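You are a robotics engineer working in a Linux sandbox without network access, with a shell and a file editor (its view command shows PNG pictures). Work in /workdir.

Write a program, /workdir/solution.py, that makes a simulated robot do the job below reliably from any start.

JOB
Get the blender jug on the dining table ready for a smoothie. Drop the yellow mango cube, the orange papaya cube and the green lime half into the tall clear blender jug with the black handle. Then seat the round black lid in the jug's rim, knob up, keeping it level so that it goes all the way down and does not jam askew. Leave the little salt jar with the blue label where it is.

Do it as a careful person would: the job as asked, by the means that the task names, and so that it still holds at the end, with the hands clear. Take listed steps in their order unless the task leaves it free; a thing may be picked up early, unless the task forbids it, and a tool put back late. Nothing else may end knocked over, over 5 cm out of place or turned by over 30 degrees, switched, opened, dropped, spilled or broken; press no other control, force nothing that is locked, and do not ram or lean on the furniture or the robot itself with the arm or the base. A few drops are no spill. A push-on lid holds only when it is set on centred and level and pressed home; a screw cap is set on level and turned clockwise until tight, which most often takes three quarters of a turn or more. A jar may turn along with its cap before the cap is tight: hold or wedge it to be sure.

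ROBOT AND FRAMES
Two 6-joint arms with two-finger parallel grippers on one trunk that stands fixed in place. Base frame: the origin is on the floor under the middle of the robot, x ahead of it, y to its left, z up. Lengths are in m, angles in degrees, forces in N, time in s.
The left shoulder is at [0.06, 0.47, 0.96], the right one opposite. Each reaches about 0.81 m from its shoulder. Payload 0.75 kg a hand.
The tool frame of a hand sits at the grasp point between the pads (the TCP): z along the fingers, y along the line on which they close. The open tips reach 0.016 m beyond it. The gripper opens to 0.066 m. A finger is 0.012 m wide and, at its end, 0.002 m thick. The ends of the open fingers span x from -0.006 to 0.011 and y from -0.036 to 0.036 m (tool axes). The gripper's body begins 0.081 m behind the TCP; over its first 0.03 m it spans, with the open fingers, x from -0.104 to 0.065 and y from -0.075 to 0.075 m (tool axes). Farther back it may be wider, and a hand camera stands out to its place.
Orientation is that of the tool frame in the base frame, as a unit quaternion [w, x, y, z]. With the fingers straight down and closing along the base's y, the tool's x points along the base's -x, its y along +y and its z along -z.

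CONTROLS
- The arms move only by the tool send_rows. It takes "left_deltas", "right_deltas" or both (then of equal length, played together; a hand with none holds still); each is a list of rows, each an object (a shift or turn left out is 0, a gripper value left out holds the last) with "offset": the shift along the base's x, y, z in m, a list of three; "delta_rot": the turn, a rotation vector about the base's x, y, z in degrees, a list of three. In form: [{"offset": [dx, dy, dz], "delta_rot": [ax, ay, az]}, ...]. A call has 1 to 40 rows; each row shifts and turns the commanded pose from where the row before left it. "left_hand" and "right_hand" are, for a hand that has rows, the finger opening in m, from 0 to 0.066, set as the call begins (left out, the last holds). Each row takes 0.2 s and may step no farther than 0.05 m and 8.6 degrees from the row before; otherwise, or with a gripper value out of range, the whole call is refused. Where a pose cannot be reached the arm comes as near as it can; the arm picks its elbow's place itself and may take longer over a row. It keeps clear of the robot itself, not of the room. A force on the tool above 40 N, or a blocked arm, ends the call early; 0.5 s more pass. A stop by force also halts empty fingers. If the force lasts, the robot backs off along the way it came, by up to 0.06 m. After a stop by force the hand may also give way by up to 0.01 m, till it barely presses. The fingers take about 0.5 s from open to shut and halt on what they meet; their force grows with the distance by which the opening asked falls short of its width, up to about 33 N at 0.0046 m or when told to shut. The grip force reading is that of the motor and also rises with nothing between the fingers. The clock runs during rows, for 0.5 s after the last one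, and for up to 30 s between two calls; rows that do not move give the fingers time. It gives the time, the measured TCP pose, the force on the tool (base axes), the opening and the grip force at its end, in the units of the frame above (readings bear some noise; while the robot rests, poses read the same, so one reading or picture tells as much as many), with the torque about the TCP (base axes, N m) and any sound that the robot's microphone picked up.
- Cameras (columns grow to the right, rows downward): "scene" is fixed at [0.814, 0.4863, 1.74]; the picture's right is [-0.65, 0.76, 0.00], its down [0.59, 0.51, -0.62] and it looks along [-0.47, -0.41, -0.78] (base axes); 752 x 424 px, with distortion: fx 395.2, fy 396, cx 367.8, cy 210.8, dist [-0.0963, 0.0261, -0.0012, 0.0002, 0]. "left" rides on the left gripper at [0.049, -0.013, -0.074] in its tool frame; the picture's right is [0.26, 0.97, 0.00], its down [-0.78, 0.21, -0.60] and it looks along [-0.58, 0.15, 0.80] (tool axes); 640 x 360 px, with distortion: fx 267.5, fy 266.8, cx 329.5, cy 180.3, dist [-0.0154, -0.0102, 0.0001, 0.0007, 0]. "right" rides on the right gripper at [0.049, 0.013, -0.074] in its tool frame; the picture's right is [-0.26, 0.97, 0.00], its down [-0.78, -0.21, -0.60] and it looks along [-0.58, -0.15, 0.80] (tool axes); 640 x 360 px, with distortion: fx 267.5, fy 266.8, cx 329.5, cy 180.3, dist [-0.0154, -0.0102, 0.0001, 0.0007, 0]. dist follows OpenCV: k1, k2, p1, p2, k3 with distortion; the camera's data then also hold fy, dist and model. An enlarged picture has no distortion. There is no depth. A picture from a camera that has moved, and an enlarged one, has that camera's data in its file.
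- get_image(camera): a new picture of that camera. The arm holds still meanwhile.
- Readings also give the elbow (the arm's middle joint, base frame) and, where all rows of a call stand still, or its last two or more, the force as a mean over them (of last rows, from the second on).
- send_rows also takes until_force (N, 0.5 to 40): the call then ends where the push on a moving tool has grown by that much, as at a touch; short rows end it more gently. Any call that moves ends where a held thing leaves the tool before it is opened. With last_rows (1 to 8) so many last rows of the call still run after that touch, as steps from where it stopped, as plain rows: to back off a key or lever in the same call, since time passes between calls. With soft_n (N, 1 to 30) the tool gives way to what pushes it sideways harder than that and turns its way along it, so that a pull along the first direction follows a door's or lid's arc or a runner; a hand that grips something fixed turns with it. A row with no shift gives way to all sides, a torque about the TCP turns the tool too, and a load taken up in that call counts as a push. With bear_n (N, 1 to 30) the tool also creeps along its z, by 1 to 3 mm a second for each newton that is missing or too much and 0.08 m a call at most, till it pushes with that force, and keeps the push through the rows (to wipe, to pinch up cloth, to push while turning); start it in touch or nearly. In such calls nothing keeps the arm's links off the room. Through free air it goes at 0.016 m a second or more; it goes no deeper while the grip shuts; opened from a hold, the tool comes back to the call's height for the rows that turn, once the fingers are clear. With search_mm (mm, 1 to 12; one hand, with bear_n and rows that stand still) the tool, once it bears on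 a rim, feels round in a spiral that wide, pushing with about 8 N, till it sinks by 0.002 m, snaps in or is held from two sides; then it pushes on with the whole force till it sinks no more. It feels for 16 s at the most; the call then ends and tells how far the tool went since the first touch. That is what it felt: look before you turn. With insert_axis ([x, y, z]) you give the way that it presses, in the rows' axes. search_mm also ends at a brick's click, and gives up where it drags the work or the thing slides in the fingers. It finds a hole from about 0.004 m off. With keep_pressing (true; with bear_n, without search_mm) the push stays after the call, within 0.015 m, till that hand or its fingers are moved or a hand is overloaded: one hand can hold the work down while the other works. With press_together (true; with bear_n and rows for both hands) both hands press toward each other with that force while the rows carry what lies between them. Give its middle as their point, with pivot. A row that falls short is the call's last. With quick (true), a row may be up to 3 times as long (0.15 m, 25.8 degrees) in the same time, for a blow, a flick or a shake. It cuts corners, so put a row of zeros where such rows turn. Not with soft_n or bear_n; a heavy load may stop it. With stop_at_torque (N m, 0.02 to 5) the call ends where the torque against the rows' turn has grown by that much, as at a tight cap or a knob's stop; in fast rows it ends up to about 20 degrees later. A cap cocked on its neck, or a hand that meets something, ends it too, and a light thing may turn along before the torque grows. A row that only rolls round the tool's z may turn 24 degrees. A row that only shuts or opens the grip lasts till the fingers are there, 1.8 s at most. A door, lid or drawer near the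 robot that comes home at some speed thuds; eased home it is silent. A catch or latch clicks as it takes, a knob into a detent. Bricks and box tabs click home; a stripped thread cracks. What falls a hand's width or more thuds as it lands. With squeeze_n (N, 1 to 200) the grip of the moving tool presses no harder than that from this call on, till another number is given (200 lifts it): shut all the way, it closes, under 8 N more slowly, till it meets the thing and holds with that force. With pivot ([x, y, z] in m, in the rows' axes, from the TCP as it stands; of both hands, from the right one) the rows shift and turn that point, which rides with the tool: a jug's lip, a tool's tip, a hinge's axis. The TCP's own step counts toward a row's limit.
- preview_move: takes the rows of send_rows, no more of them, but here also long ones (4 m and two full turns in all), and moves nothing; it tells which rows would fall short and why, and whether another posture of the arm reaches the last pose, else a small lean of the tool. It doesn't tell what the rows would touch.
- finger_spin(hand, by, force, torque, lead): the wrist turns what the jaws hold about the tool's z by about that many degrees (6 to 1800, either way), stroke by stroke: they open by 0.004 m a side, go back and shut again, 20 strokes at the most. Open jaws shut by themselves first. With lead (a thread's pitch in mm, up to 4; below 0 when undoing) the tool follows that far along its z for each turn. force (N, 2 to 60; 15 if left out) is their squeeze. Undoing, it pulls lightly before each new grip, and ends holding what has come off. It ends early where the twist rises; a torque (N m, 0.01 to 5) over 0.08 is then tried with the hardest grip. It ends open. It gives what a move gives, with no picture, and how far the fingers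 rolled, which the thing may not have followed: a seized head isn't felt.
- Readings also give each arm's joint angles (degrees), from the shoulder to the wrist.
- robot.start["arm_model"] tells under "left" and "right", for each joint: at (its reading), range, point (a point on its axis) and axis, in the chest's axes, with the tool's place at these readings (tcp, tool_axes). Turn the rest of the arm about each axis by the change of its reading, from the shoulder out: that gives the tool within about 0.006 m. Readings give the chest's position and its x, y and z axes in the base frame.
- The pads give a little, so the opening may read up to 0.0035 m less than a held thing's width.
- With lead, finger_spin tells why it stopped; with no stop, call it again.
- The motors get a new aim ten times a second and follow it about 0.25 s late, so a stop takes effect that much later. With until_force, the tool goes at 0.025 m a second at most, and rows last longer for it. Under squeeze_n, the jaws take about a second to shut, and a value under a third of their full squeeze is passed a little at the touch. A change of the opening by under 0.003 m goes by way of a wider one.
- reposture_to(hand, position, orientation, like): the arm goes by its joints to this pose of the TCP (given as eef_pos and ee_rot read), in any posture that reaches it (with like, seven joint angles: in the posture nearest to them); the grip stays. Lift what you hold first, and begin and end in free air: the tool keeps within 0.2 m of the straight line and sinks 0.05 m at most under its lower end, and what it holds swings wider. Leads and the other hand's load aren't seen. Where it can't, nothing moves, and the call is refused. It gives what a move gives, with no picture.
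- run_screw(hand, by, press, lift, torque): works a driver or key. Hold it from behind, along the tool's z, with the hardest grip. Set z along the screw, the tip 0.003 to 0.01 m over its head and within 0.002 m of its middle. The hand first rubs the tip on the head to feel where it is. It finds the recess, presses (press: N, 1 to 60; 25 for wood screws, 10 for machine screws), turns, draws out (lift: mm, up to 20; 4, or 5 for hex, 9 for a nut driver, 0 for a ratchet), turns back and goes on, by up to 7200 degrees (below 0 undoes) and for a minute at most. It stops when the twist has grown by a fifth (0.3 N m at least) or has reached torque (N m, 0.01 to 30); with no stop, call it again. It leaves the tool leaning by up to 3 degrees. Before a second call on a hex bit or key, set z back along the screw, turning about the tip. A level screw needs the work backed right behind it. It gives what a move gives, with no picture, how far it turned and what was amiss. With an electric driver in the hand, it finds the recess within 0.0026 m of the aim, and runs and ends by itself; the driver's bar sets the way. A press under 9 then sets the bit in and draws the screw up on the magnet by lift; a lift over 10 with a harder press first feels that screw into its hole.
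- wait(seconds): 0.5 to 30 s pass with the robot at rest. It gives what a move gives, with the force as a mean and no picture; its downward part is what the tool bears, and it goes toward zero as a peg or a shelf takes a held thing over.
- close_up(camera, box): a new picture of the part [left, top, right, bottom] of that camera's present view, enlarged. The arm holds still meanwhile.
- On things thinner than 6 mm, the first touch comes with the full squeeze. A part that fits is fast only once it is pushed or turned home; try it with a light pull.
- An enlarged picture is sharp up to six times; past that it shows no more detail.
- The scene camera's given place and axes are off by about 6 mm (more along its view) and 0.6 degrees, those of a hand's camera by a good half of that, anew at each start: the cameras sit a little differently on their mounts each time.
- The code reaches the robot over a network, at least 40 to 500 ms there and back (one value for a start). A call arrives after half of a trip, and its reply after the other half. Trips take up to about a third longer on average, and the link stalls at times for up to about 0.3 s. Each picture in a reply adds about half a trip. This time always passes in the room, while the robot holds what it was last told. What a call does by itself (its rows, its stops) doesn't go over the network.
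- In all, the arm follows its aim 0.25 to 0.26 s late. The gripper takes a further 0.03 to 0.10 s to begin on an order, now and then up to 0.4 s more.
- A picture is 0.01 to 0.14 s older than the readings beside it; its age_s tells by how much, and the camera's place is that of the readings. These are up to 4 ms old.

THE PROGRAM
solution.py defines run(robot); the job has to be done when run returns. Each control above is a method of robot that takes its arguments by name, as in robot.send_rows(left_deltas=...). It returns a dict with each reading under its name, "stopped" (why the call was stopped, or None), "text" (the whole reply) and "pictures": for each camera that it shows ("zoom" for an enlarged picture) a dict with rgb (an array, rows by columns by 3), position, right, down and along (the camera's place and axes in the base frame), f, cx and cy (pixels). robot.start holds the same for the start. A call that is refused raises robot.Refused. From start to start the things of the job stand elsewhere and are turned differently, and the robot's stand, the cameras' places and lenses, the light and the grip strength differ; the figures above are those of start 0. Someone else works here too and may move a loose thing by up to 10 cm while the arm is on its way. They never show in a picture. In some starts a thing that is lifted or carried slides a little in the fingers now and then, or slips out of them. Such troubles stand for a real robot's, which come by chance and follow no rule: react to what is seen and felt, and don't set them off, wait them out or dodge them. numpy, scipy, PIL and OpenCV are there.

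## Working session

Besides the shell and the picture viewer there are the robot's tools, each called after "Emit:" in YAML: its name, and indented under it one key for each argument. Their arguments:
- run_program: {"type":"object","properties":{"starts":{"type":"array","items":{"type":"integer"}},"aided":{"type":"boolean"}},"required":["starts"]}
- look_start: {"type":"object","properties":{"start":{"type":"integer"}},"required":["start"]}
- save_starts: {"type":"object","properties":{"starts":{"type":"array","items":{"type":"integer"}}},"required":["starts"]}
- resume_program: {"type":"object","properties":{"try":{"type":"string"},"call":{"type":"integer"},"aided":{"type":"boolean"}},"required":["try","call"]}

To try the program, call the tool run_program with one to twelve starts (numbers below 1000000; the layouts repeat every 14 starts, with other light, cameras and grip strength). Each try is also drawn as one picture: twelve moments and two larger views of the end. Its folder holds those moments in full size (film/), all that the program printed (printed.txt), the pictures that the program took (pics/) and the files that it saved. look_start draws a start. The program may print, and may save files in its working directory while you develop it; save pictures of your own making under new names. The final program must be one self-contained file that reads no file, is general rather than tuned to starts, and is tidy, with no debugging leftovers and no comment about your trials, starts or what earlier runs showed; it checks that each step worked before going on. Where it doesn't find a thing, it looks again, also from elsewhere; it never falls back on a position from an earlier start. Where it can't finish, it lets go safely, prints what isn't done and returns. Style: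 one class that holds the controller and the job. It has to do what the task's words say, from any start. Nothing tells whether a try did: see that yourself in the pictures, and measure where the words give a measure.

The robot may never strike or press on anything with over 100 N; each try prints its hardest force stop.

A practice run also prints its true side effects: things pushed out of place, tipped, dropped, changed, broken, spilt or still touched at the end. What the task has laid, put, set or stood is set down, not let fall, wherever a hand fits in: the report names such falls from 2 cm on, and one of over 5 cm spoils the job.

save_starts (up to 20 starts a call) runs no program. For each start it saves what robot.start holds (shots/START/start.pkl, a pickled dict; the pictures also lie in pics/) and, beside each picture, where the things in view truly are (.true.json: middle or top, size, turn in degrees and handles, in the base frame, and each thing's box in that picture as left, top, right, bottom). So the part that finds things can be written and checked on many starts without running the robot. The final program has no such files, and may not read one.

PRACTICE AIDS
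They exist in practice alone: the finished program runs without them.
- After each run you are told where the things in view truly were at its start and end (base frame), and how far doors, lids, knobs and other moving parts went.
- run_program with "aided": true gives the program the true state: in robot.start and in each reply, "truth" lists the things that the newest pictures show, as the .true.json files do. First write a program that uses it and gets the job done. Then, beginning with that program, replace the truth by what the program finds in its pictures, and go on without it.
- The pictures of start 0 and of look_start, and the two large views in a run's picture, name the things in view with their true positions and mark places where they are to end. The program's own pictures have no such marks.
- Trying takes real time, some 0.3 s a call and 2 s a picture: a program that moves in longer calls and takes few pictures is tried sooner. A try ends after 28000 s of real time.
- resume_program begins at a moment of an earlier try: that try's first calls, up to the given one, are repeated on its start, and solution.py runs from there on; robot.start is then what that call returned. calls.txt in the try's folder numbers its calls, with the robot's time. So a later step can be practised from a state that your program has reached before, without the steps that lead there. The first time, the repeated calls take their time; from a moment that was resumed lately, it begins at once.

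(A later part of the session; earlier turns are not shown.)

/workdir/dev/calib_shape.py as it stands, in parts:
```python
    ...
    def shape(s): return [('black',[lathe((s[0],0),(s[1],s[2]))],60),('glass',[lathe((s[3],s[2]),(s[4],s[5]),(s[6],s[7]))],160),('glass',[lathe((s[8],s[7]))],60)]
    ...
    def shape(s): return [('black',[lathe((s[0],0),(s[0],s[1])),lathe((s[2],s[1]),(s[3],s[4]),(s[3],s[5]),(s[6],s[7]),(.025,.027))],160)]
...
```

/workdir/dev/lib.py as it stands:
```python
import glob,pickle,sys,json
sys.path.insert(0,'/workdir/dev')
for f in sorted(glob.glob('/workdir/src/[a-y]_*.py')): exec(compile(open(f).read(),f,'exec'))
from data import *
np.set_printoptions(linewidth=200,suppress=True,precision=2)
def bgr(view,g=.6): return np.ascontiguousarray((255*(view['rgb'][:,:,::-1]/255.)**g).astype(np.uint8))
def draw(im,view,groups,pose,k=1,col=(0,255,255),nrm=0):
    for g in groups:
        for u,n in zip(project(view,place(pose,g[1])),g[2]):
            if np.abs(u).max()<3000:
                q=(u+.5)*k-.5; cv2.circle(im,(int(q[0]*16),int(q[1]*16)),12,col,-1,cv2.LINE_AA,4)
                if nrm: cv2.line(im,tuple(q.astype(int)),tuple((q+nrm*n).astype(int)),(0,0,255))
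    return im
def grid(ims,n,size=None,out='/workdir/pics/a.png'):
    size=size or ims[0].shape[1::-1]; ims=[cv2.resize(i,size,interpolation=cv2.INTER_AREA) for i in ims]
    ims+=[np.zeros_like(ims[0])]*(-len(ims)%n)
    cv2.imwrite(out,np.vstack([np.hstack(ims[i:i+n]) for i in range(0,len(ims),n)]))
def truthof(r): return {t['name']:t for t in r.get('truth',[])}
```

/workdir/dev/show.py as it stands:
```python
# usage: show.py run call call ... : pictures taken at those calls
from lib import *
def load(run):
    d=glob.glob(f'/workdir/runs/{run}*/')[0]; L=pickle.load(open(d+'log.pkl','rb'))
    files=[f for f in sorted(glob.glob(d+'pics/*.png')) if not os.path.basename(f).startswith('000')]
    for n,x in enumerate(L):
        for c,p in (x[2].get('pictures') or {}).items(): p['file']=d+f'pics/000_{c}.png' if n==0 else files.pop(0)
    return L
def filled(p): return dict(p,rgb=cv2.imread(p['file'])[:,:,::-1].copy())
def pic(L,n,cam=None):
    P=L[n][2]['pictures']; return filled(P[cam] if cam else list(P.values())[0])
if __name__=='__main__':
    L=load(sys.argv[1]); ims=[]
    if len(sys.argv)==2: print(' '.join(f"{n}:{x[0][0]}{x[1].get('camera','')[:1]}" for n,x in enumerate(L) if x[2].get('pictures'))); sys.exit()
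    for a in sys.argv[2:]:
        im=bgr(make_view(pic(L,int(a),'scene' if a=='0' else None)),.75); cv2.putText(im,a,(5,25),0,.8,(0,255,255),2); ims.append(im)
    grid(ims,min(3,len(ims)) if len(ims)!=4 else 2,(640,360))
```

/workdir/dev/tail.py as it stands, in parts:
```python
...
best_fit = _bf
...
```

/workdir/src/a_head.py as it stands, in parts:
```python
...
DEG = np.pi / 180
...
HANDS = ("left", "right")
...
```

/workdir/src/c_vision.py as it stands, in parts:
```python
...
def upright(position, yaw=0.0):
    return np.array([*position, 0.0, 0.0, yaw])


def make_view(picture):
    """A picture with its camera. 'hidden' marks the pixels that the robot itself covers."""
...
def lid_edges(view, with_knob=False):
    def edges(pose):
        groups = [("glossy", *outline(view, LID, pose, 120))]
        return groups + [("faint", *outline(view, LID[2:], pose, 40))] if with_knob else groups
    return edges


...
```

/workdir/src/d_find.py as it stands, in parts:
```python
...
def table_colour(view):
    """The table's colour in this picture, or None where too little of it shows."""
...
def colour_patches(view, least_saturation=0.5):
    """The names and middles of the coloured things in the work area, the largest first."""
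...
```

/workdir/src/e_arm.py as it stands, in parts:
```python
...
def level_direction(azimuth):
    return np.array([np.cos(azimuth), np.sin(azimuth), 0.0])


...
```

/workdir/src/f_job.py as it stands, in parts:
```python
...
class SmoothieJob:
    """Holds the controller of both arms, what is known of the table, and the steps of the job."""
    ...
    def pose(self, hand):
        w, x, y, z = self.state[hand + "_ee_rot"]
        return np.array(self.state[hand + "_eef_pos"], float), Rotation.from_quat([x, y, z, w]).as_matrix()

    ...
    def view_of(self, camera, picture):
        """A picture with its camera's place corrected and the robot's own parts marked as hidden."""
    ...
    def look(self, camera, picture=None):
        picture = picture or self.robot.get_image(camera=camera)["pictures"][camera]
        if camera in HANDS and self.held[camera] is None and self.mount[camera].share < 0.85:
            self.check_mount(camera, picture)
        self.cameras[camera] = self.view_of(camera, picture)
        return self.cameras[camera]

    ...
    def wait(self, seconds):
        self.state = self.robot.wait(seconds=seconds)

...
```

```bash
cd /workdir/dev && python3 show.py 011_start13 && python3 - <<'E'
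from show import *
L=load('011_start13')
for n,(name,kw,r) in enumerate(L[:32]):
    T={t['name']:t for t in r.get('truth') or []}
    j=T.get('blender jug')
    print(n,name,kw.get('camera',''),len(kw.get('left_deltas',[])),r.get('time'),r.get('left_eef_pos'),r.get('left_ft_force'),j and (j['centre'],j['yaw']), r.get('heard'))
E
```

```text
0:s 1:cs 2:gs 3:gs 4:gs 6:gs 7:gl 9:gl 12:gl 14:gl 16:gl 22:gs 25:gs 26:cs 27:gs 30:gs 31:gl 36:gl 38:gl 40:gl 45:gl 50:gs 53:gs 54:gs 56:gs 57:gl 59:gs 60:gl 64:gl 66:gl 69:gl 71:gl 79:gs 82:gs 83:gs 86:gs 87:gl 89:gs 90:gl 93:gl 96:gl 99:gs 100:gl 103:gl 105:gl 107:gl 109:gl 111:gl 116:gs 119:gr 120:cs 121:cr 124:cs 125:cr 129:cs 130:cr 136:cs 137:cr 139:cs 140:cr 142:cs 143:cr 145:cs 146:cr 151:cs 152:cr
0 start  0 0.0 [0.2625, 0.2387, 1.2131] [-0.3, 0.5, -0.7] ([0.616, 0.07, 0.923], -39.0) None
1 close_up scene 0 None None None ([0.616, 0.07, 0.923], -39.0) None
2 get_image scene 0 None None None ([0.616, 0.07, 0.923], -39.0) None
3 get_image scene 0 None None None ([0.616, 0.07, 0.923], -39.0) None
4 get_image scene 0 None None None ([0.616, 0.07, 0.923], -39.0) None
5 send_rows  14 6.7 [0.3889, 0.3795, 0.9597] [0.3, -1.6, 5.2] ([0.616, 0.07, 0.923], -39.0) None
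6 get_image scene 0 None None None ([0.616, 0.07, 0.923], -39.0) None
7 get_image left 0 None None None ([0.616, 0.07, 0.923], -39.0) None
8 send_rows  9 11.0 [0.3653, 0.387, 0.8822] [1.7, -1.2, 6.3] ([0.616, 0.07, 0.923], -39.0) None
9 get_image left 0 None None None ([0.616, 0.07, 0.923], -39.0) None
10 send_rows  2 13.1 [0.371, 0.378, 0.8809] [-10.4, 4.8, 1.7] ([0.616, 0.07, 0.923], -39.0) None
11 send_rows  2 14.5 [0.3687, 0.3783, 0.8789] [0.7, -1.6, 3.5] ([0.616, 0.07, 0.923], -39.0) None
12 get_image left 0 None None None ([0.616, 0.07, 0.923], -39.0) None
13 send_rows  7 17.9 [0.3705, 0.379, 0.8395] [1.9, -1.5, 6.3] ([0.616, 0.07, 0.923], -39.0) None
14 get_image left 0 None None None ([0.616, 0.07, 0.923], -39.0) None
15 send_rows  2 20.1 [0.374, 0.3743, 0.8382] [-9.7, 3.7, 3.1] ([0.616, 0.07, 0.923], -39.0) None
16 get_image left 0 None None None ([0.616, 0.07, 0.923], -39.0) None
17 send_rows  2 24.3 [0.3758, 0.3742, 0.8386] [-3.9, 1.7, 2.3] ([0.616, 0.07, 0.923], -39.0) None
18 send_rows  7 26.6 [0.3771, 0.3732, 0.8925] [0.7, 1.2, -8.4] ([0.616, 0.07, 0.923], -39.0) None
19 send_rows  26 33.5 [0.5854, 0.0858, 1.0918] [-20.5, 15.9, -10.7] ([0.616, 0.07, 0.923], -39.0) None
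20 send_rows  3 35.1 [0.5884, 0.0929, 1.1151] [24.9, -19.6, 10.7] ([0.616, 0.07, 0.923], -39.0) None
21 send_rows  4 37.0 [0.5872, 0.0912, 1.072] [1.9, -1.2, 5.8] ([0.616, 0.07, 0.923], -39.0) None
22 get_image scene 0 None None None ([0.616, 0.07, 0.923], -39.0) None
23 send_rows  2 39.1 [0.5868, 0.0907, 1.0669] [7.8, -4.4, 7.5] ([0.557, 0.08, 0.923], -37.0) thud
24 send_rows  23 44.9 [0.2972, 0.4737, 1.1722] [10.4, -2.1, 7.7] ([0.557, 0.08, 0.923], -37.0) None
25 get_image scene 0 None None None ([0.557, 0.08, 0.923], -37.0) None
26 close_up scene 0 None None None ([0.557, 0.08, 0.923], -37.0) None
27 get_image scene 0 None None None ([0.557, 0.08, 0.923], -37.0) None
28 send_rows  26 53.6 [0.6189, 0.435, 0.9114] [-24.7, -3.6, -0.3] ([0.557, 0.08, 0.923], -37.0) None
29 send_rows  2 54.9 [0.6284, 0.441, 0.9308] [9.8, 1.3, -5.6] ([0.557, 0.08, 0.923], -37.0) None
30 get_image scene 0 None None None ([0.557, 0.08, 0.923], -37.0) None
31 get_image left 0 None None None ([0.557, 0.08, 0.923], -37.0) None
```

View /workdir/runs/011_start13/film.png

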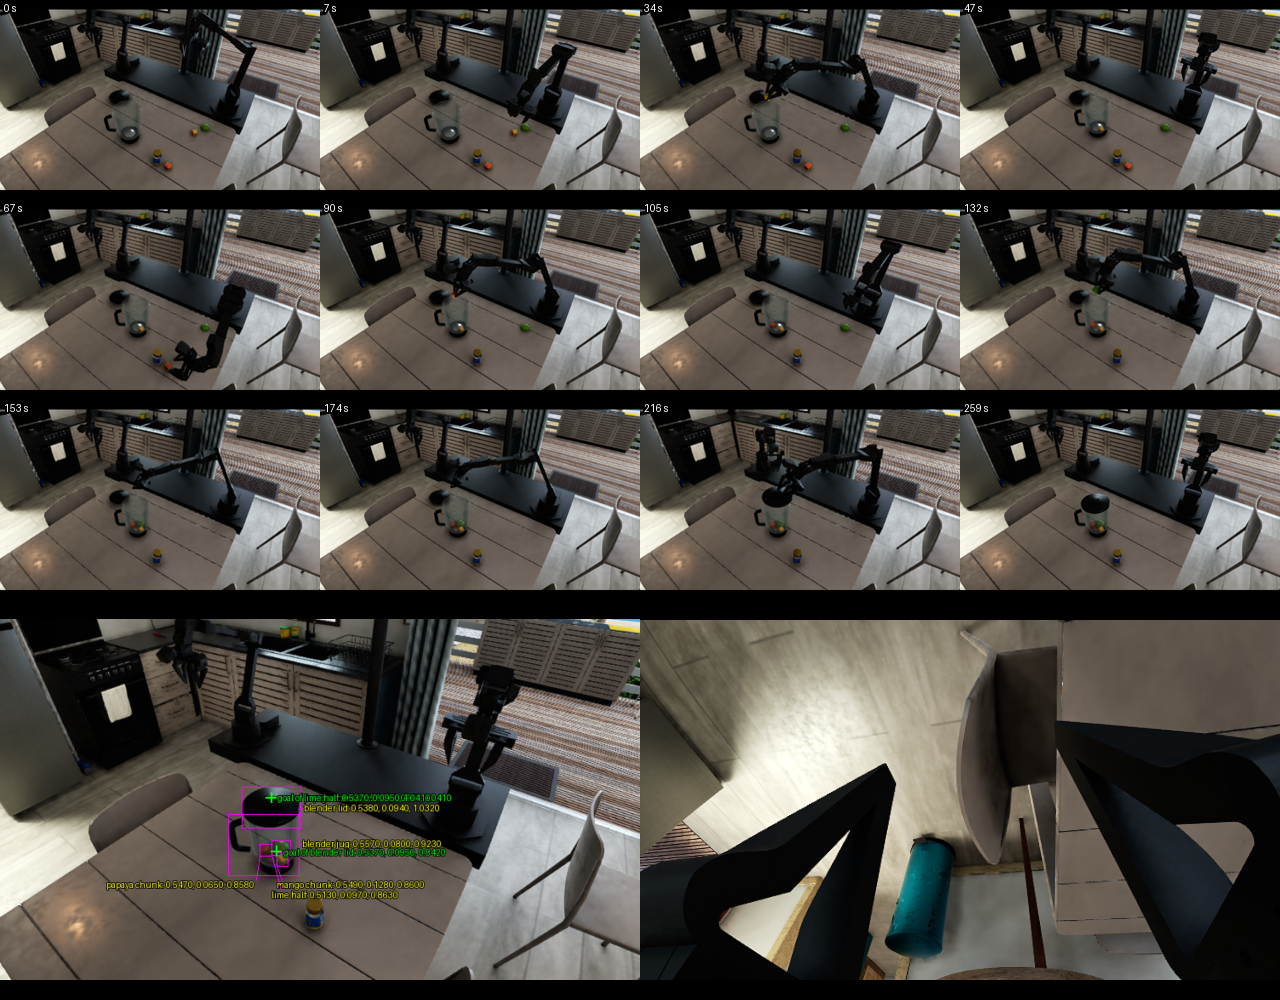

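```bash
cd /workdir/dev && python3 - <<'E'
from show import *
L=load('011_start13')
for n in (19,21,22,23,24,25):
    name,kw,r=L[n]
    print(n,name,{k:v for k,v in kw.items() if 'deltas' not in k}, r.get('text','')[:900] if n==23 else '')
    for t in r.get('truth') or []:
        if t['name'] in('blender jug','mango chunk'): print('    ',{k:v for k,v in t.items() if k not in('box',)})
E
sed -n 18,28p ../runs/011_start13/calls.txt | cut -c1-300; ls ../runs/011_start13/film; python3 show.py 011_start13 22 25
```

```text
19 send_rows {} 
     {'name': 'mango chunk', 'centre': [0.579, 0.086, 1.091], 'size': [0.028, 0.025, 0.022], 'yaw': -128.0, 'tilt': 39, 'foot_top_z': [1.074, 1.108]}
     {'name': 'blender jug', 'centre': [0.616, 0.07, 0.923], 'size': [0.19, 0.136, 0.205], 'yaw': -39.0, 'tilt': 0, 'foot_top_z': [0.82, 1.025], 'handles': [[0.681, 0.018, 0.947]]}
21 send_rows {} 
     {'name': 'mango chunk', 'centre': [0.581, 0.091, 1.071], 'size': [0.028, 0.025, 0.022], 'yaw': -128.0, 'tilt': 37, 'foot_top_z': [1.054, 1.088]}
     {'name': 'blender jug', 'centre': [0.616, 0.07, 0.923], 'size': [0.19, 0.136, 0.205], 'yaw': -39.0, 'tilt': 0, 'foot_top_z': [0.82, 1.025], 'handles': [[0.681, 0.018, 0.947]]}
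22 get_image {'camera': 'scene'} 
     {'name': 'mango chunk', 'centre': [0.581, 0.091, 1.071], 'size': [0.028, 0.025, 0.022], 'yaw': -128.0, 'tilt': 37, 'foot_top_z': [1.054, 1.088]}
     {'name': 'blender jug', 'centre': [0.616, 0.07, 0.923], 'size': [0.19, 0.136, 0.205], 'yaw': -39.0, 'tilt': 0, 'foot_top_z': [0.82, 1.025], 'handles': [[0.681, 0.018, 0.947]]}
23 send_rows {'left_hand': 0.066} time: 39.1
left_eef_pos: [0.5868, 0.0907, 1.0669]
left_ee_rot: [0.308, 0.291, 0.9, -0.099]
left_ft_force: [7.8, -4.4, 7.5]
left_mean force: [-0.94, 0.87, 2.92]
left_torque: [0.15, 0.35, -0.05]
left_gripper_width: 0.0661
left_finger_force: 0.1
left_joint angles: [35.7, 39.0, 0.0, 37.7, 0.0, 65.6, -0.2]
left_elbow: [0.2537, 0.3355, 1.1559]
right_eef_pos: [0.2999, -0.4707, 1.1579]
right_ee_rot: [-0.004, 0.002, 1.0, 0.0]
right_ft_force: [0.3, 0.2, 0.1]
right_mean force: [0.38, 0.05, -0.04]
right_torque: [0.03, 0.0, -0.03]
right_gripper_width: 0.0659
right_finger_force: 0.1
right_joint angles: [-0.1, -19.3, 0.0, 90.9, 0.0, 108.9, 0.1]
right_elbow: [0.0155, -0.4691, 1.2626]
left joints allow a turn about the tool's z of: [170.0, -170.0]
chest position: [-0.0001, -0.0001, 0.9598]
chest axes: [[1.0, 0.0, 0.0], [0.0, 1.0, 0.0], [0.0, 0.0, 1.0]]
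heard: thud
     {'name': 'mango chunk', 'centre': [0.547, 0.127, 0.861], 'size': [0.028, 0.025, 0.022], 'yaw': -100.0, 'tilt': 91, 'foot_top_z': [0.843, 0.879]}
     {'name': 'blender jug', 'centre': [0.557, 0.08, 0.923], 'size': [0.19, 0.136, 0.205], 'yaw': -37.0, 'tilt': 0, 'foot_top_z': [0.82, 1.025], 'handles': [[0.624, 0.03, 0.947]]}
24 send_rows {} 
     {'name': 'mango chunk', 'centre': [0.547, 0.127, 0.861], 'size': [0.028, 0.025, 0.022], 'yaw': -101.0, 'tilt': 91, 'foot_top_z': [0.842, 0.879]}
     {'name': 'blender jug', 'centre': [0.557, 0.08, 0.923], 'size': [0.19, 0.136, 0.205], 'yaw': -37.0, 'tilt': 0, 'foot_top_z': [0.82, 1.025], 'handles': [[0.624, 0.03, 0.947]]}
25 get_image {'camera': 'scene'} 
     {'name': 'mango chunk', 'centre': [0.547, 0.127, 0.861], 'size': [0.028, 0.025, 0.022], 'yaw': -101.0, 'tilt': 91, 'foot_top_z': [0.842, 0.879]}
     {'name': 'blender jug', 'centre': [0.557, 0.08, 0.923], 'size': [0.19, 0.136, 0.205], 'yaw': -37.0, 'tilt': 0, 'foot_top_z': [0.82, 1.025], 'handles': [[0.624, 0.03, 0.947]]}
18 26.6 s send_rows
19 33.5 s send_rows
20 35.1 s send_rows
21 37.0 s send_rows
22 37.4 s get_image
23 39.1 s send_rows
24 44.9 s send_rows
25 45.3 s get_image
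26 46.2 s close_up
27 46.9 s get_image
28 53.6 s send_rows
00_0s.png
01_7s.png
02_34s.png
03_47s.png
04_67s.png
05_90s.png
06_105s.png
07_132s.png
08_153s.png
09_174s.png
10_216s.png
11_259s.png
```

View /workdir/pics/a.png

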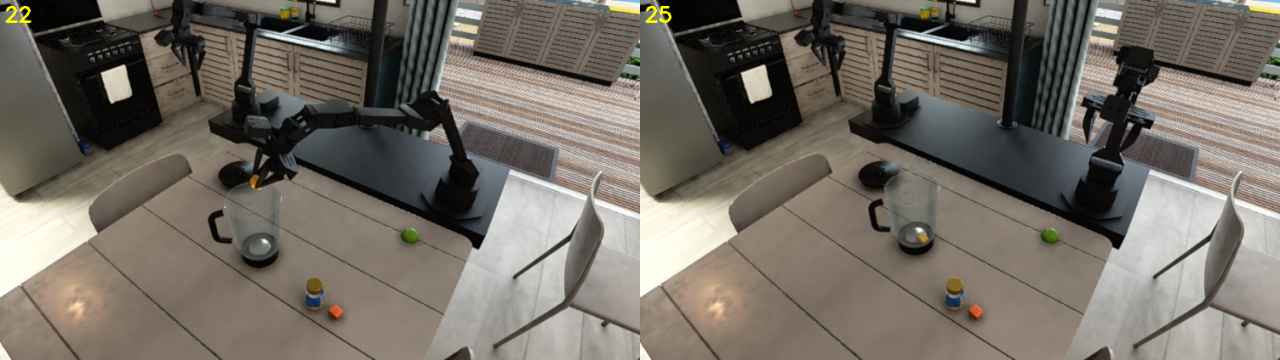

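```bash
cd /workdir && cat > solution.py <<'E'
def show(tag, r):
    print(tag, r.get('time'), r.get('heard'), [(t['name'], t['centre'], t['yaw'], t['tilt']) for t in r.get('truth') or [] if t['name'] in ('blender jug', 'mango chunk')])
def run(robot):
    show('start', robot.start)
    show('pic', robot.get_image(camera='scene'))
    for k in range(4):
        show('hold', robot.wait(seconds=0.6))
    show('open', robot.send_rows(left_deltas=[{'offset': [0, 0, 0]}], left_hand=0.066))
    for k in range(4):
        show('after', robot.wait(seconds=0.5))
E
```

```text
(no output)
```

Emit:
resume_program:
  try: "011_start13"
  call: 22
  aided: true

```text
start 13: the program ran to its end; ended at 51 s after 10 calls; force stops 0; side effects: none; picture: runs/012_start13/film.png
truly, at the start (base frame, m): mango chunk middle [0.37, 0.374, 0.831], turned -138.0 degrees; blender jug middle [0.616, 0.07, 0.923], turned -39.0 degrees; papaya chunk middle [0.636, 0.36, 0.831], turned -100.0 degrees; lime half middle [0.295, 0.409, 0.833], turned -143.0 degrees; blender lid middle [0.382, -0.204, 0.839], turned -30.0 degrees
truly, at the end (base frame, m): mango chunk middle [0.567, 0.09, 0.86], turned -51.0 degrees; blender jug middle [0.617, 0.07, 0.923], turned -39.0 degrees; papaya chunk middle [0.636, 0.36, 0.831], turned -100.0 degrees; lime half middle [0.295, 0.409, 0.833], turned -143.0 degrees; blender lid middle [0.382, -0.204, 0.839], turned -30.0 degrees; salt jar middle [0.64, 0.3, 0.862], turned 180.0 degrees
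start 37.4 None [('mango chunk', [0.581, 0.091, 1.071], -128.0, 37), ('blender jug', [0.616, 0.07, 0.923], -39.0, 0)]
pic None None [('mango chunk', [0.581, 0.091, 1.071], -128.0, 37), ('blender jug', [0.616, 0.07, 0.923], -39.0, 0)]
hold 39.6 None [('mango chunk', [0.581, 0.091, 1.07], -128.0, 37), ('blender jug', [0.616, 0.07, 0.923], -39.0, 0)]
hold 41.2 None [('mango chunk', [0.581, 0.091, 1.069], -128.0, 37), ('blender jug', [0.616, 0.07, 0.923], -39.0, 0)]
hold 42.7 None [('mango chunk', [0.581, 0.091, 1.069], -128.0, 37), ('blender jug', [0.616, 0.07, 0.923], -39.0, 0)]
hold 44.2 None [('mango chunk', [0.58, 0.091, 1.068], -128.0, 37), ('blender jug', [0.616, 0.07, 0.923], -39.0, 0)]
open 45.5 thud [('mango chunk', [0.586, 0.088, 0.866], -45.0, 91), ('blender jug', [0.617, 0.07, 0.923], -39.0, 0)]
after 47.0 None [('mango chunk', [0.567, 0.09, 0.86], -51.0, 78), ('blender jug', [0.617, 0.07, 0.923], -39.0, 0)]
after 48.4 None [('mango chunk', [0.567, 0.09, 0.86], -51.0, 78), ('blender jug', [0.617, 0.07, 0.923], -39.0, 0)]
after 49.8 None [('mango chunk', [0.567, 0.09, 0.86], -51.0, 78), ('blender jug', [0.617, 0.07, 0.923], -39.0, 0)]
after 51.2 None [('mango chunk', [0.567, 0.09, 0.86], -51.0, 78), ('blender jug', [0.617, 0.07, 0.923], -39.0, 0)]
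```

```bash
cd /workdir && python3 - <<'E'
import pickle
L=pickle.load(open('runs/011_start13/log.pkl','rb'))
print(L[23][1]); print(L[21][1])
E
cat > solution.py <<'E'
def show(tag, r):
    print(tag, r.get('time'), r.get('heard'), [(t['name'], t['centre'], t['yaw'], t['tilt']) for t in r.get('truth') or [] if t['name'] in ('blender jug', 'mango chunk')])
def run(robot):
    show('open', robot.send_rows(left_deltas=[{'offset': [0, 0, 0], 'delta_rot': [0, 0, 0]}, {'offset': [0, 0, 0]}], left_hand=0.066))
    show('after', robot.wait(seconds=0.5))
E
```

```text
{'left_deltas': [{'offset': [0.0, 0.0, 0.0], 'delta_rot': [0.0, 0.0, 0.0]}, {'offset': [0.0, 0.0, 0.0]}], 'left_hand': 0.066}
{'left_deltas': [{'offset': [0.0038125951955887416, -0.008361270539444965, -0.03951867535624487], 'delta_rot': [2.0630381291880986, 2.9824132159915786, -0.4878850021047562]}, {'offset': [-0.0008090459532574812, -0.0006016820591709798, -0.021840498576444656], 'delta_rot': [1.3877997040385697, 2.0150579112748805, -0.23894254709781212]}, {'offset': [-0.000677576457950857, -8.396969076694683e-05, -0.01061954009529309], 'delta_rot': [0.6733020374000964, 0.9832034320181106, -0.11424166300166906]}, {'offset': [0.0, 0.0, 0.0]}]}
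```

Emit:
resume_program:
  try: "011_start13"
  call: 22
  aided: true

```text
start 13: the program ran to its end; ended at 41 s after 2 calls; force stops 0; side effects: none; picture: runs/013_start13/film.png
truly, at the start (base frame, m): mango chunk middle [0.37, 0.374, 0.831], turned -138.0 degrees; blender jug middle [0.616, 0.07, 0.923], turned -39.0 degrees; papaya chunk middle [0.636, 0.36, 0.831], turned -100.0 degrees; lime half middle [0.295, 0.409, 0.833], turned -143.0 degrees; blender lid middle [0.382, -0.204, 0.839], turned -30.0 degrees
truly, at the end (base frame, m): mango chunk middle [0.553, 0.08, 0.865], turned 74.0 degrees; blender jug middle [0.575, 0.078, 0.923], turned -40.0 degrees; papaya chunk middle [0.636, 0.36, 0.831], turned -100.0 degrees; lime half middle [0.295, 0.409, 0.833], turned -143.0 degrees; blender lid middle [0.382, -0.204, 0.839], turned -30.0 degrees; salt jar middle [0.64, 0.3, 0.862], turned 180.0 degrees
open 39.1 thud [('mango chunk', [0.553, 0.08, 0.865], 74.0, 99), ('blender jug', [0.575, 0.078, 0.923], -40.0, 0)]
after 40.5 None [('mango chunk', [0.553, 0.08, 0.865], 74.0, 99), ('blender jug', [0.575, 0.078, 0.923], -40.0, 0)]
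```

```bash
cd /workdir/dev && python3 - <<'E'
from show import *
for run in ('011_start1/','011_start9/','011_start12/','011_start13/','011_start5/','011_start10/'):
    L=pickle.load(open('../runs/'+run+'log.pkl','rb')); T={}
    for n,(name,kw,r) in enumerate(L):
        old=dict(T)
        for t in r.get('truth') or []: T[t['name']]=t
        if r.get('heard') and 'thud' in str(r['heard']):
            j=old['blender jug']; ax=np.array(j['centre'][:2])-.0253*level_direction(j['yaw']*DEG)[:2]
            for k,t in old.items():
                if t['centre'][2]>1.0:
                    d=np.array(t['centre'][:2])-ax; e=np.array(T[k]['centre'][:2])-ax
                    print(run,n,k[:5],'z',t['centre'][2],'r %.0f'%(1e3*np.hypot(*d)),'ang in jug %.0f'%((np.arctan2(d[1],d[0])/DEG-j['yaw'])%360),'tilt',t['tilt'],'-> r %.0f z'%(1e3*np.hypot(*e)),T[k]['centre'][2],'jug moved',np.round(1e3*(np.array(T['blender jug']['centre'])-j['centre'])),T['blender jug']['yaw']-j['yaw'])
L=load('011_start9'); ims=[bgr(make_view(pic(L,1)),.7)]
L=load('011_start12'); ims+=[bgr(make_view(pic(L,1)),.7)]
print([i.shape for i in ims]); grid(ims,2,(640,int(640*ims[0].shape[0]/ims[0].shape[1])))
E
```

```text
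011_start1/ 23 mango z 1.065 r 12 ang in jug 267 tilt 11 -> r 33 z 0.861 jug moved [0. 0. 0.] 0.0
011_start1/ 47 papay z 1.063 r 3 ang in jug 253 tilt 12 -> r 30 z 0.862 jug moved [0. 0. 0.] 0.0
011_start1/ 68 lime  z 1.069 r 2 ang in jug 184 tilt 20 -> r 21 z 0.863 jug moved [0. 0. 0.] -1.0
011_start9/ 24 mango z 1.06 r 8 ang in jug 29 tilt 2 -> r 29 z 0.858 jug moved [0. 0. 0.] 0.0
011_start9/ 45 papay z 1.064 r 4 ang in jug 34 tilt 25 -> r 28 z 0.859 jug moved [0. 0. 0.] 0.0
011_start9/ 62 lime  z 1.071 r 7 ang in jug 34 tilt 24 -> r 21 z 0.868 jug moved [0. 0. 0.] 0.0
011_start12/ 19 mango z 1.062 r 2 ang in jug 355 tilt 20 -> r 32 z 0.858 jug moved [0. 0. 0.] 0.0
011_start12/ 37 papay z 1.062 r 7 ang in jug 288 tilt 2 -> r 26 z 0.86 jug moved [0. 0. 0.] 0.0
011_start12/ 75 lime  z 1.068 r 10 ang in jug 318 tilt 20 -> r 28 z 0.867 jug moved [0. 0. 0.] 0.0
011_start13/ 23 mango z 1.071 r 16 ang in jug 201 tilt 37 -> r 64 z 0.861 jug moved [-59.  10.   0.] 2.0
011_start13/ 51 papay z 1.069 r 21 ang in jug 261 tilt 19 -> r 32 z 0.858 jug moved [0. 0. 0.] 0.0
011_start13/ 80 lime  z 1.086 r 29 ang in jug 217 tilt 24 -> r 25 z 0.863 jug moved [0. 0. 0.] 0.0
011_start5/ 22 mango z 1.062 r 8 ang in jug 235 tilt 15 -> r 33 z 0.859 jug moved [0. 0. 0.] 0.0
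011_start5/ 46 papay z 1.06 r 15 ang in jug 225 tilt 20 -> r 35 z 0.86 jug moved [0. 0. 0.] 0.0
011_start5/ 69 lime  z 1.08 r 8 ang in jug 278 tilt 20 -> r 39 z 0.874 jug moved [0. 0. 0.] 0.0
011_start10/ 272 papay z 1.061 r 3 ang in jug 140 tilt 31 -> r 29 z 0.859 jug moved [0. 0. 0.] 0.0
011_start10/ 305 lime  z 1.08 r 15 ang in jug 148 tilt 34 -> r 16 z 0.864 jug moved [0. 0. 0.] 0.0
[(421, 752, 3), (421, 752, 3)]
```

View /workdir/pics/a.png

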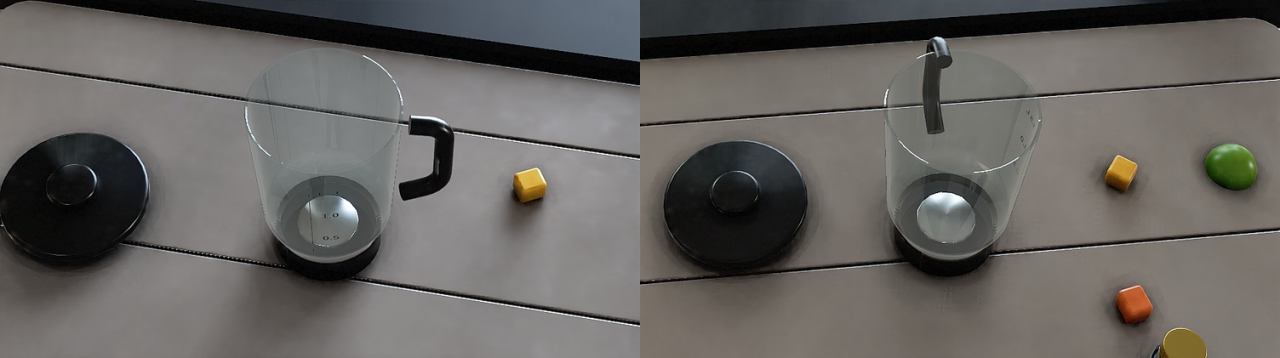

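```bash
cd /workdir && cat > solution.py <<'E'
def show(tag, r):
    print(tag, r.get('time'), r.get('left_eef_pos'), r.get('heard'), [(t['centre'], t['yaw'], t['tilt']) for t in r.get('truth') or [] if t['name'] in ('blender jug', 'mango chunk')])
def run(robot):
    show('same', robot.send_rows(left_deltas=[{'offset': [0, 0, 0]}]*2))
    show('down', robot.send_rows(left_deltas=[{'offset': [0, 0, -0.006]}]*2))
    show('down', robot.send_rows(left_deltas=[{'offset': [0, 0, -0.005]}]*2))
    show('wait', robot.wait(seconds=1))
    show('open', robot.send_rows(left_deltas=[{'offset': [0, 0, 0]}]*2, left_hand=0.066))
    show('after', robot.wait(seconds=0.5))
E
```

```text
(no output)
```

Emit:
resume_program:
  try: "011_start13"
  call: 22
  aided: true

```text
start 13: the program ran to its end; ended at 47 s after 6 calls; force stops 0; side effects: none; picture: runs/014_start13/film.png
truly, at the start (base frame, m): mango chunk middle [0.37, 0.374, 0.831], turned -138.0 degrees; blender jug middle [0.616, 0.07, 0.923], turned -39.0 degrees; papaya chunk middle [0.636, 0.36, 0.831], turned -100.0 degrees; lime half middle [0.295, 0.409, 0.833], turned -143.0 degrees; blender lid middle [0.382, -0.204, 0.839], turned -30.0 degrees
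truly, at the end (base frame, m): mango chunk middle [0.575, 0.109, 0.858], turned 134.0 degrees; blender jug middle [0.616, 0.07, 0.923], turned -39.0 degrees; papaya chunk middle [0.636, 0.36, 0.831], turned -100.0 degrees; lime half middle [0.295, 0.409, 0.833], turned -143.0 degrees; blender lid middle [0.382, -0.204, 0.839], turned -30.0 degrees; salt jar middle [0.64, 0.3, 0.862], turned 180.0 degrees; dining table middle [0.68, 0.106, 0.41], turned 180.0 degrees
same 38.9 [0.5867, 0.0911, 1.071] None [([0.581, 0.091, 1.07], -128.0, 37), ([0.616, 0.07, 0.923], -39.0, 0)]
down 40.2 [0.5867, 0.0909, 1.0514] None [([0.581, 0.091, 1.051], -128.0, 36), ([0.616, 0.07, 0.923], -39.0, 0)]
down 41.6 [0.5868, 0.0905, 1.0388] None [([0.582, 0.09, 1.038], -128.0, 36), ([0.616, 0.07, 0.923], -39.0, 0)]
wait 43.5 [0.5867, 0.0905, 1.0383] None [([0.582, 0.09, 1.038], -128.0, 36), ([0.616, 0.07, 0.923], -39.0, 0)]
open 45.1 [0.5867, 0.0904, 1.0383] thud [([0.575, 0.109, 0.858], 134.0, 159), ([0.616, 0.07, 0.923], -39.0, 0)]
after 46.5 [0.5867, 0.0903, 1.0384] None [([0.575, 0.109, 0.858], 134.0, 159), ([0.616, 0.07, 0.923], -39.0, 0)]
```

```bash
cd /workdir && ls runs/013_start13/film && cat > solution.py <<'E'
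def show(tag, r):
    print(tag, r.get('time'), r.get('left_gripper_width'), r.get('heard'), [(t['centre'], t['yaw'], t['tilt']) for t in r.get('truth') or [] if t['name'] in ('blender jug', 'mango chunk')])
def run(robot):
    show('open', robot.send_rows(left_deltas=[{'offset': [0, 0, 0.0002]}], left_hand=0.066))
    for k in range(3): show('pv', robot.preview_move(left_deltas=[{'offset': [0, 0, 0.0002]}]))
    show('after', robot.wait(seconds=0.5))
E
```

```text
00_37s.png
01_37s.png
02_37s.png
03_37s.png
04_37s.png
05_37s.png
06_37s.png
07_37s.png
08_37s.png
09_41s.png
10_41s.png
11_41s.png
```

Emit:
resume_program:
  try: "011_start13"
  call: 22
  aided: true

```text
start 13: the program ran to its end; ended at 42 s after 5 calls; force stops 0; side effects: none; picture: runs/015_start13/film.png
truly, at the start (base frame, m): mango chunk middle [0.37, 0.374, 0.831], turned -138.0 degrees; blender jug middle [0.616, 0.07, 0.923], turned -39.0 degrees; papaya chunk middle [0.636, 0.36, 0.831], turned -100.0 degrees; lime half middle [0.295, 0.409, 0.833], turned -143.0 degrees; blender lid middle [0.382, -0.204, 0.839], turned -30.0 degrees
truly, at the end (base frame, m): mango chunk middle [0.564, 0.056, 0.86], turned -70.0 degrees; blender jug middle [0.575, 0.076, 0.923], turned -36.0 degrees; papaya chunk middle [0.636, 0.36, 0.831], turned -100.0 degrees; lime half middle [0.295, 0.409, 0.833], turned -143.0 degrees; blender lid middle [0.382, -0.204, 0.839], turned -30.0 degrees; salt jar middle [0.64, 0.3, 0.862], turned 180.0 degrees
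open 38.9 0.066 thud [([0.562, 0.057, 0.861], -62.0, 105), ([0.575, 0.076, 0.923], -36.0, 0)]
pv None None None [([0.564, 0.056, 0.86], -70.0, 111), ([0.575, 0.076, 0.923], -36.0, 0)]
pv None None None [([0.564, 0.056, 0.86], -70.0, 111), ([0.575, 0.076, 0.923], -36.0, 0)]
pv None None None [([0.564, 0.056, 0.86], -70.0, 111), ([0.575, 0.076, 0.923], -36.0, 0)]
after 41.7 0.066 None [([0.564, 0.056, 0.86], -70.0, 111), ([0.575, 0.076, 0.923], -36.0, 0)]
```

```bash
cd /workdir/dev && python3 show.py 011_start10 10 12 16 20 && cat > t11.py <<'E'
from show import *
def job_at(L,n):
    class R: start=L[0][2]
    j=SmoothieJob(R)
    for h in HANDS: j.look(h,pic(L,0,h))
    j.state=[x[2] for x in L[:n+1] if 'left_eef_pos' in x[2]][-1]
    return j
def truth_at(L,n):
    T={}
    for x in L[:n+1]:
        for t in x[2].get('truth') or []: T[t['name'].split()[-1] if 'blender' in t['name'] else t['name'].split()[0]]=t
    return T
if __name__=='__main__':
    L=load('011_start10')
    for n in (10,12,20,36):
        j=job_at(L,n); v=j.view_of('left',pic(L,n)); print(n,table_colour(v),[(p[0],p[1].round(3)) for p in colour_patches(v)])
E
python3 t11.py
```

```text
10 [160. 138. 140.] [('salt', array([0.59, 0.26, 0.9 ])), ('papaya', array([0.49, 0.26, 0.83])), ('mango', array([0.4 , 0.25, 0.83]))]
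12 [150. 130. 131.] [('salt', array([0.59, 0.26, 0.9 ])), ('papaya', array([0.49, 0.26, 0.83])), ('salt', array([0.36, 0.26, 0.9 ]))]
20 [162. 140. 142.] [('salt', array([0.35, 0.26, 0.9 ])), ('papaya', array([0.49, 0.26, 0.83]))]
36 [167. 145. 146.] [('papaya', array([0.49, 0.26, 0.83])), ('salt', array([0.34, 0.26, 0.9 ]))]
```

View /workdir/pics/a.png

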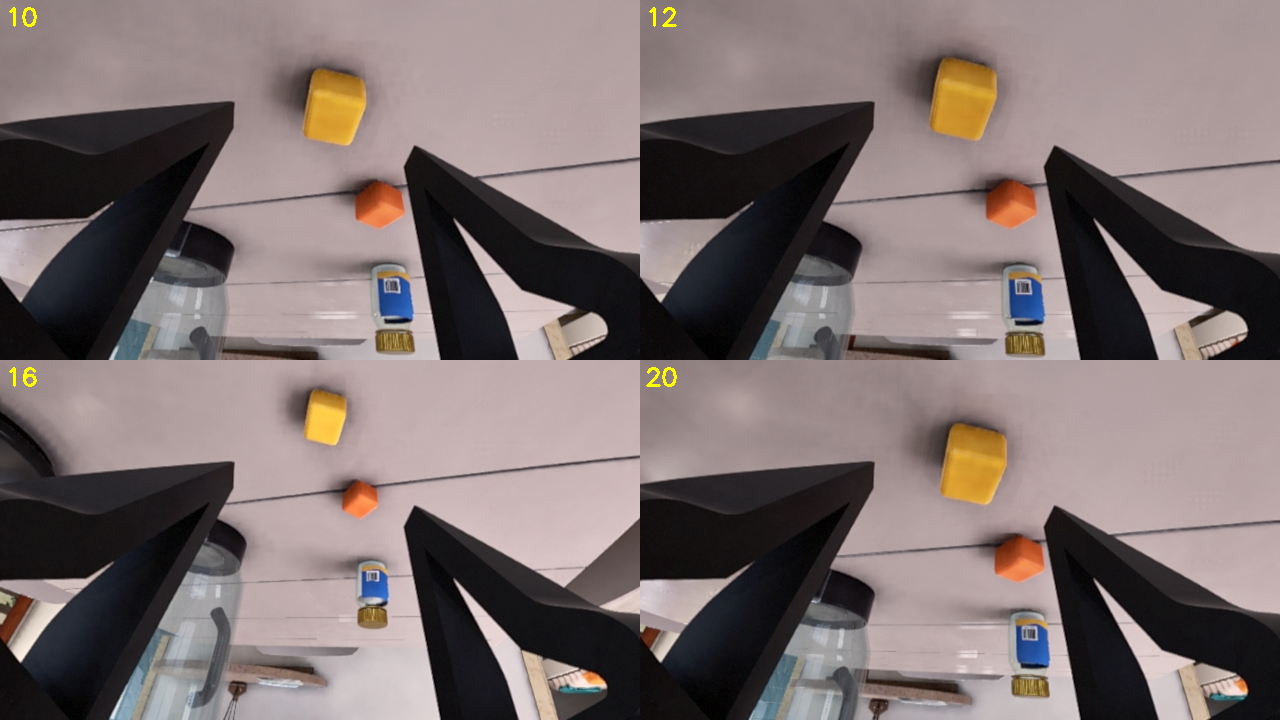

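```bash
cd /workdir/dev && cat > t12.py <<'E'
from t11 import *
ims=[]
for run,ns in (('011_start13',(87,93,96,105)),('011_start5',(76,82))):
    L=load(run)
    for n in ns:
        j=job_at(L,n); v=j.view_of('left',pic(L,n)); T=truth_at(L,n)['lid']; p=upright([*T['centre'][:2],.82])
        im=bgr(v,.5); e=lid_edges(v,True); draw(im,v,e(p),p,col=(0,255,0))
        f=best_fit(v,e,[p],(0.02,0.02,0.01,.04,.04,1e-3),.015); draw(im,v,e(f.pose),f.pose,col=(0,255,255))
        print(run,n,(f.pose[:3]-p[:3])*1e3,f.pose[3:]/DEG,f.share,f.found, T['centre'])
        cv2.putText(im,str(n),(5,25),0,.8,(0,255,255),2); ims.append(im)
grid(ims,2)
E
python3 t12.py
```

```text
011_start13 87 [-8.56 14.99 -3.56] [0.95 2.17 0.  ] 0.5504587155963303 60 [0.382, -0.204, 0.839]
011_start13 93 [-6.8  14.94 -0.96] [1.54 2.86 0.  ] 0.5046728971962616 54 [0.382, -0.204, 0.839]
011_start13 96 [ 8.45 18.26  7.95] [0.98 0.8  0.  ] 0.39568345323741005 55 [0.382, -0.204, 0.839]
011_start13 105 [ 5.64  5.26 -7.72] [ 0.92  3.89 -0.  ] 0.46846846846846846 52 [0.382, -0.204, 0.839]
011_start5 76 [15.12 -9.14 -0.57] [-0.72 -1.9   0.  ] 0.4496124031007752 58 [0.366, -0.21, 0.839]
011_start5 82 [ 4.82 -2.06  7.73] [-1.88 -0.19  0.  ] 0.49166666666666664 59 [0.366, -0.21, 0.839]
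```

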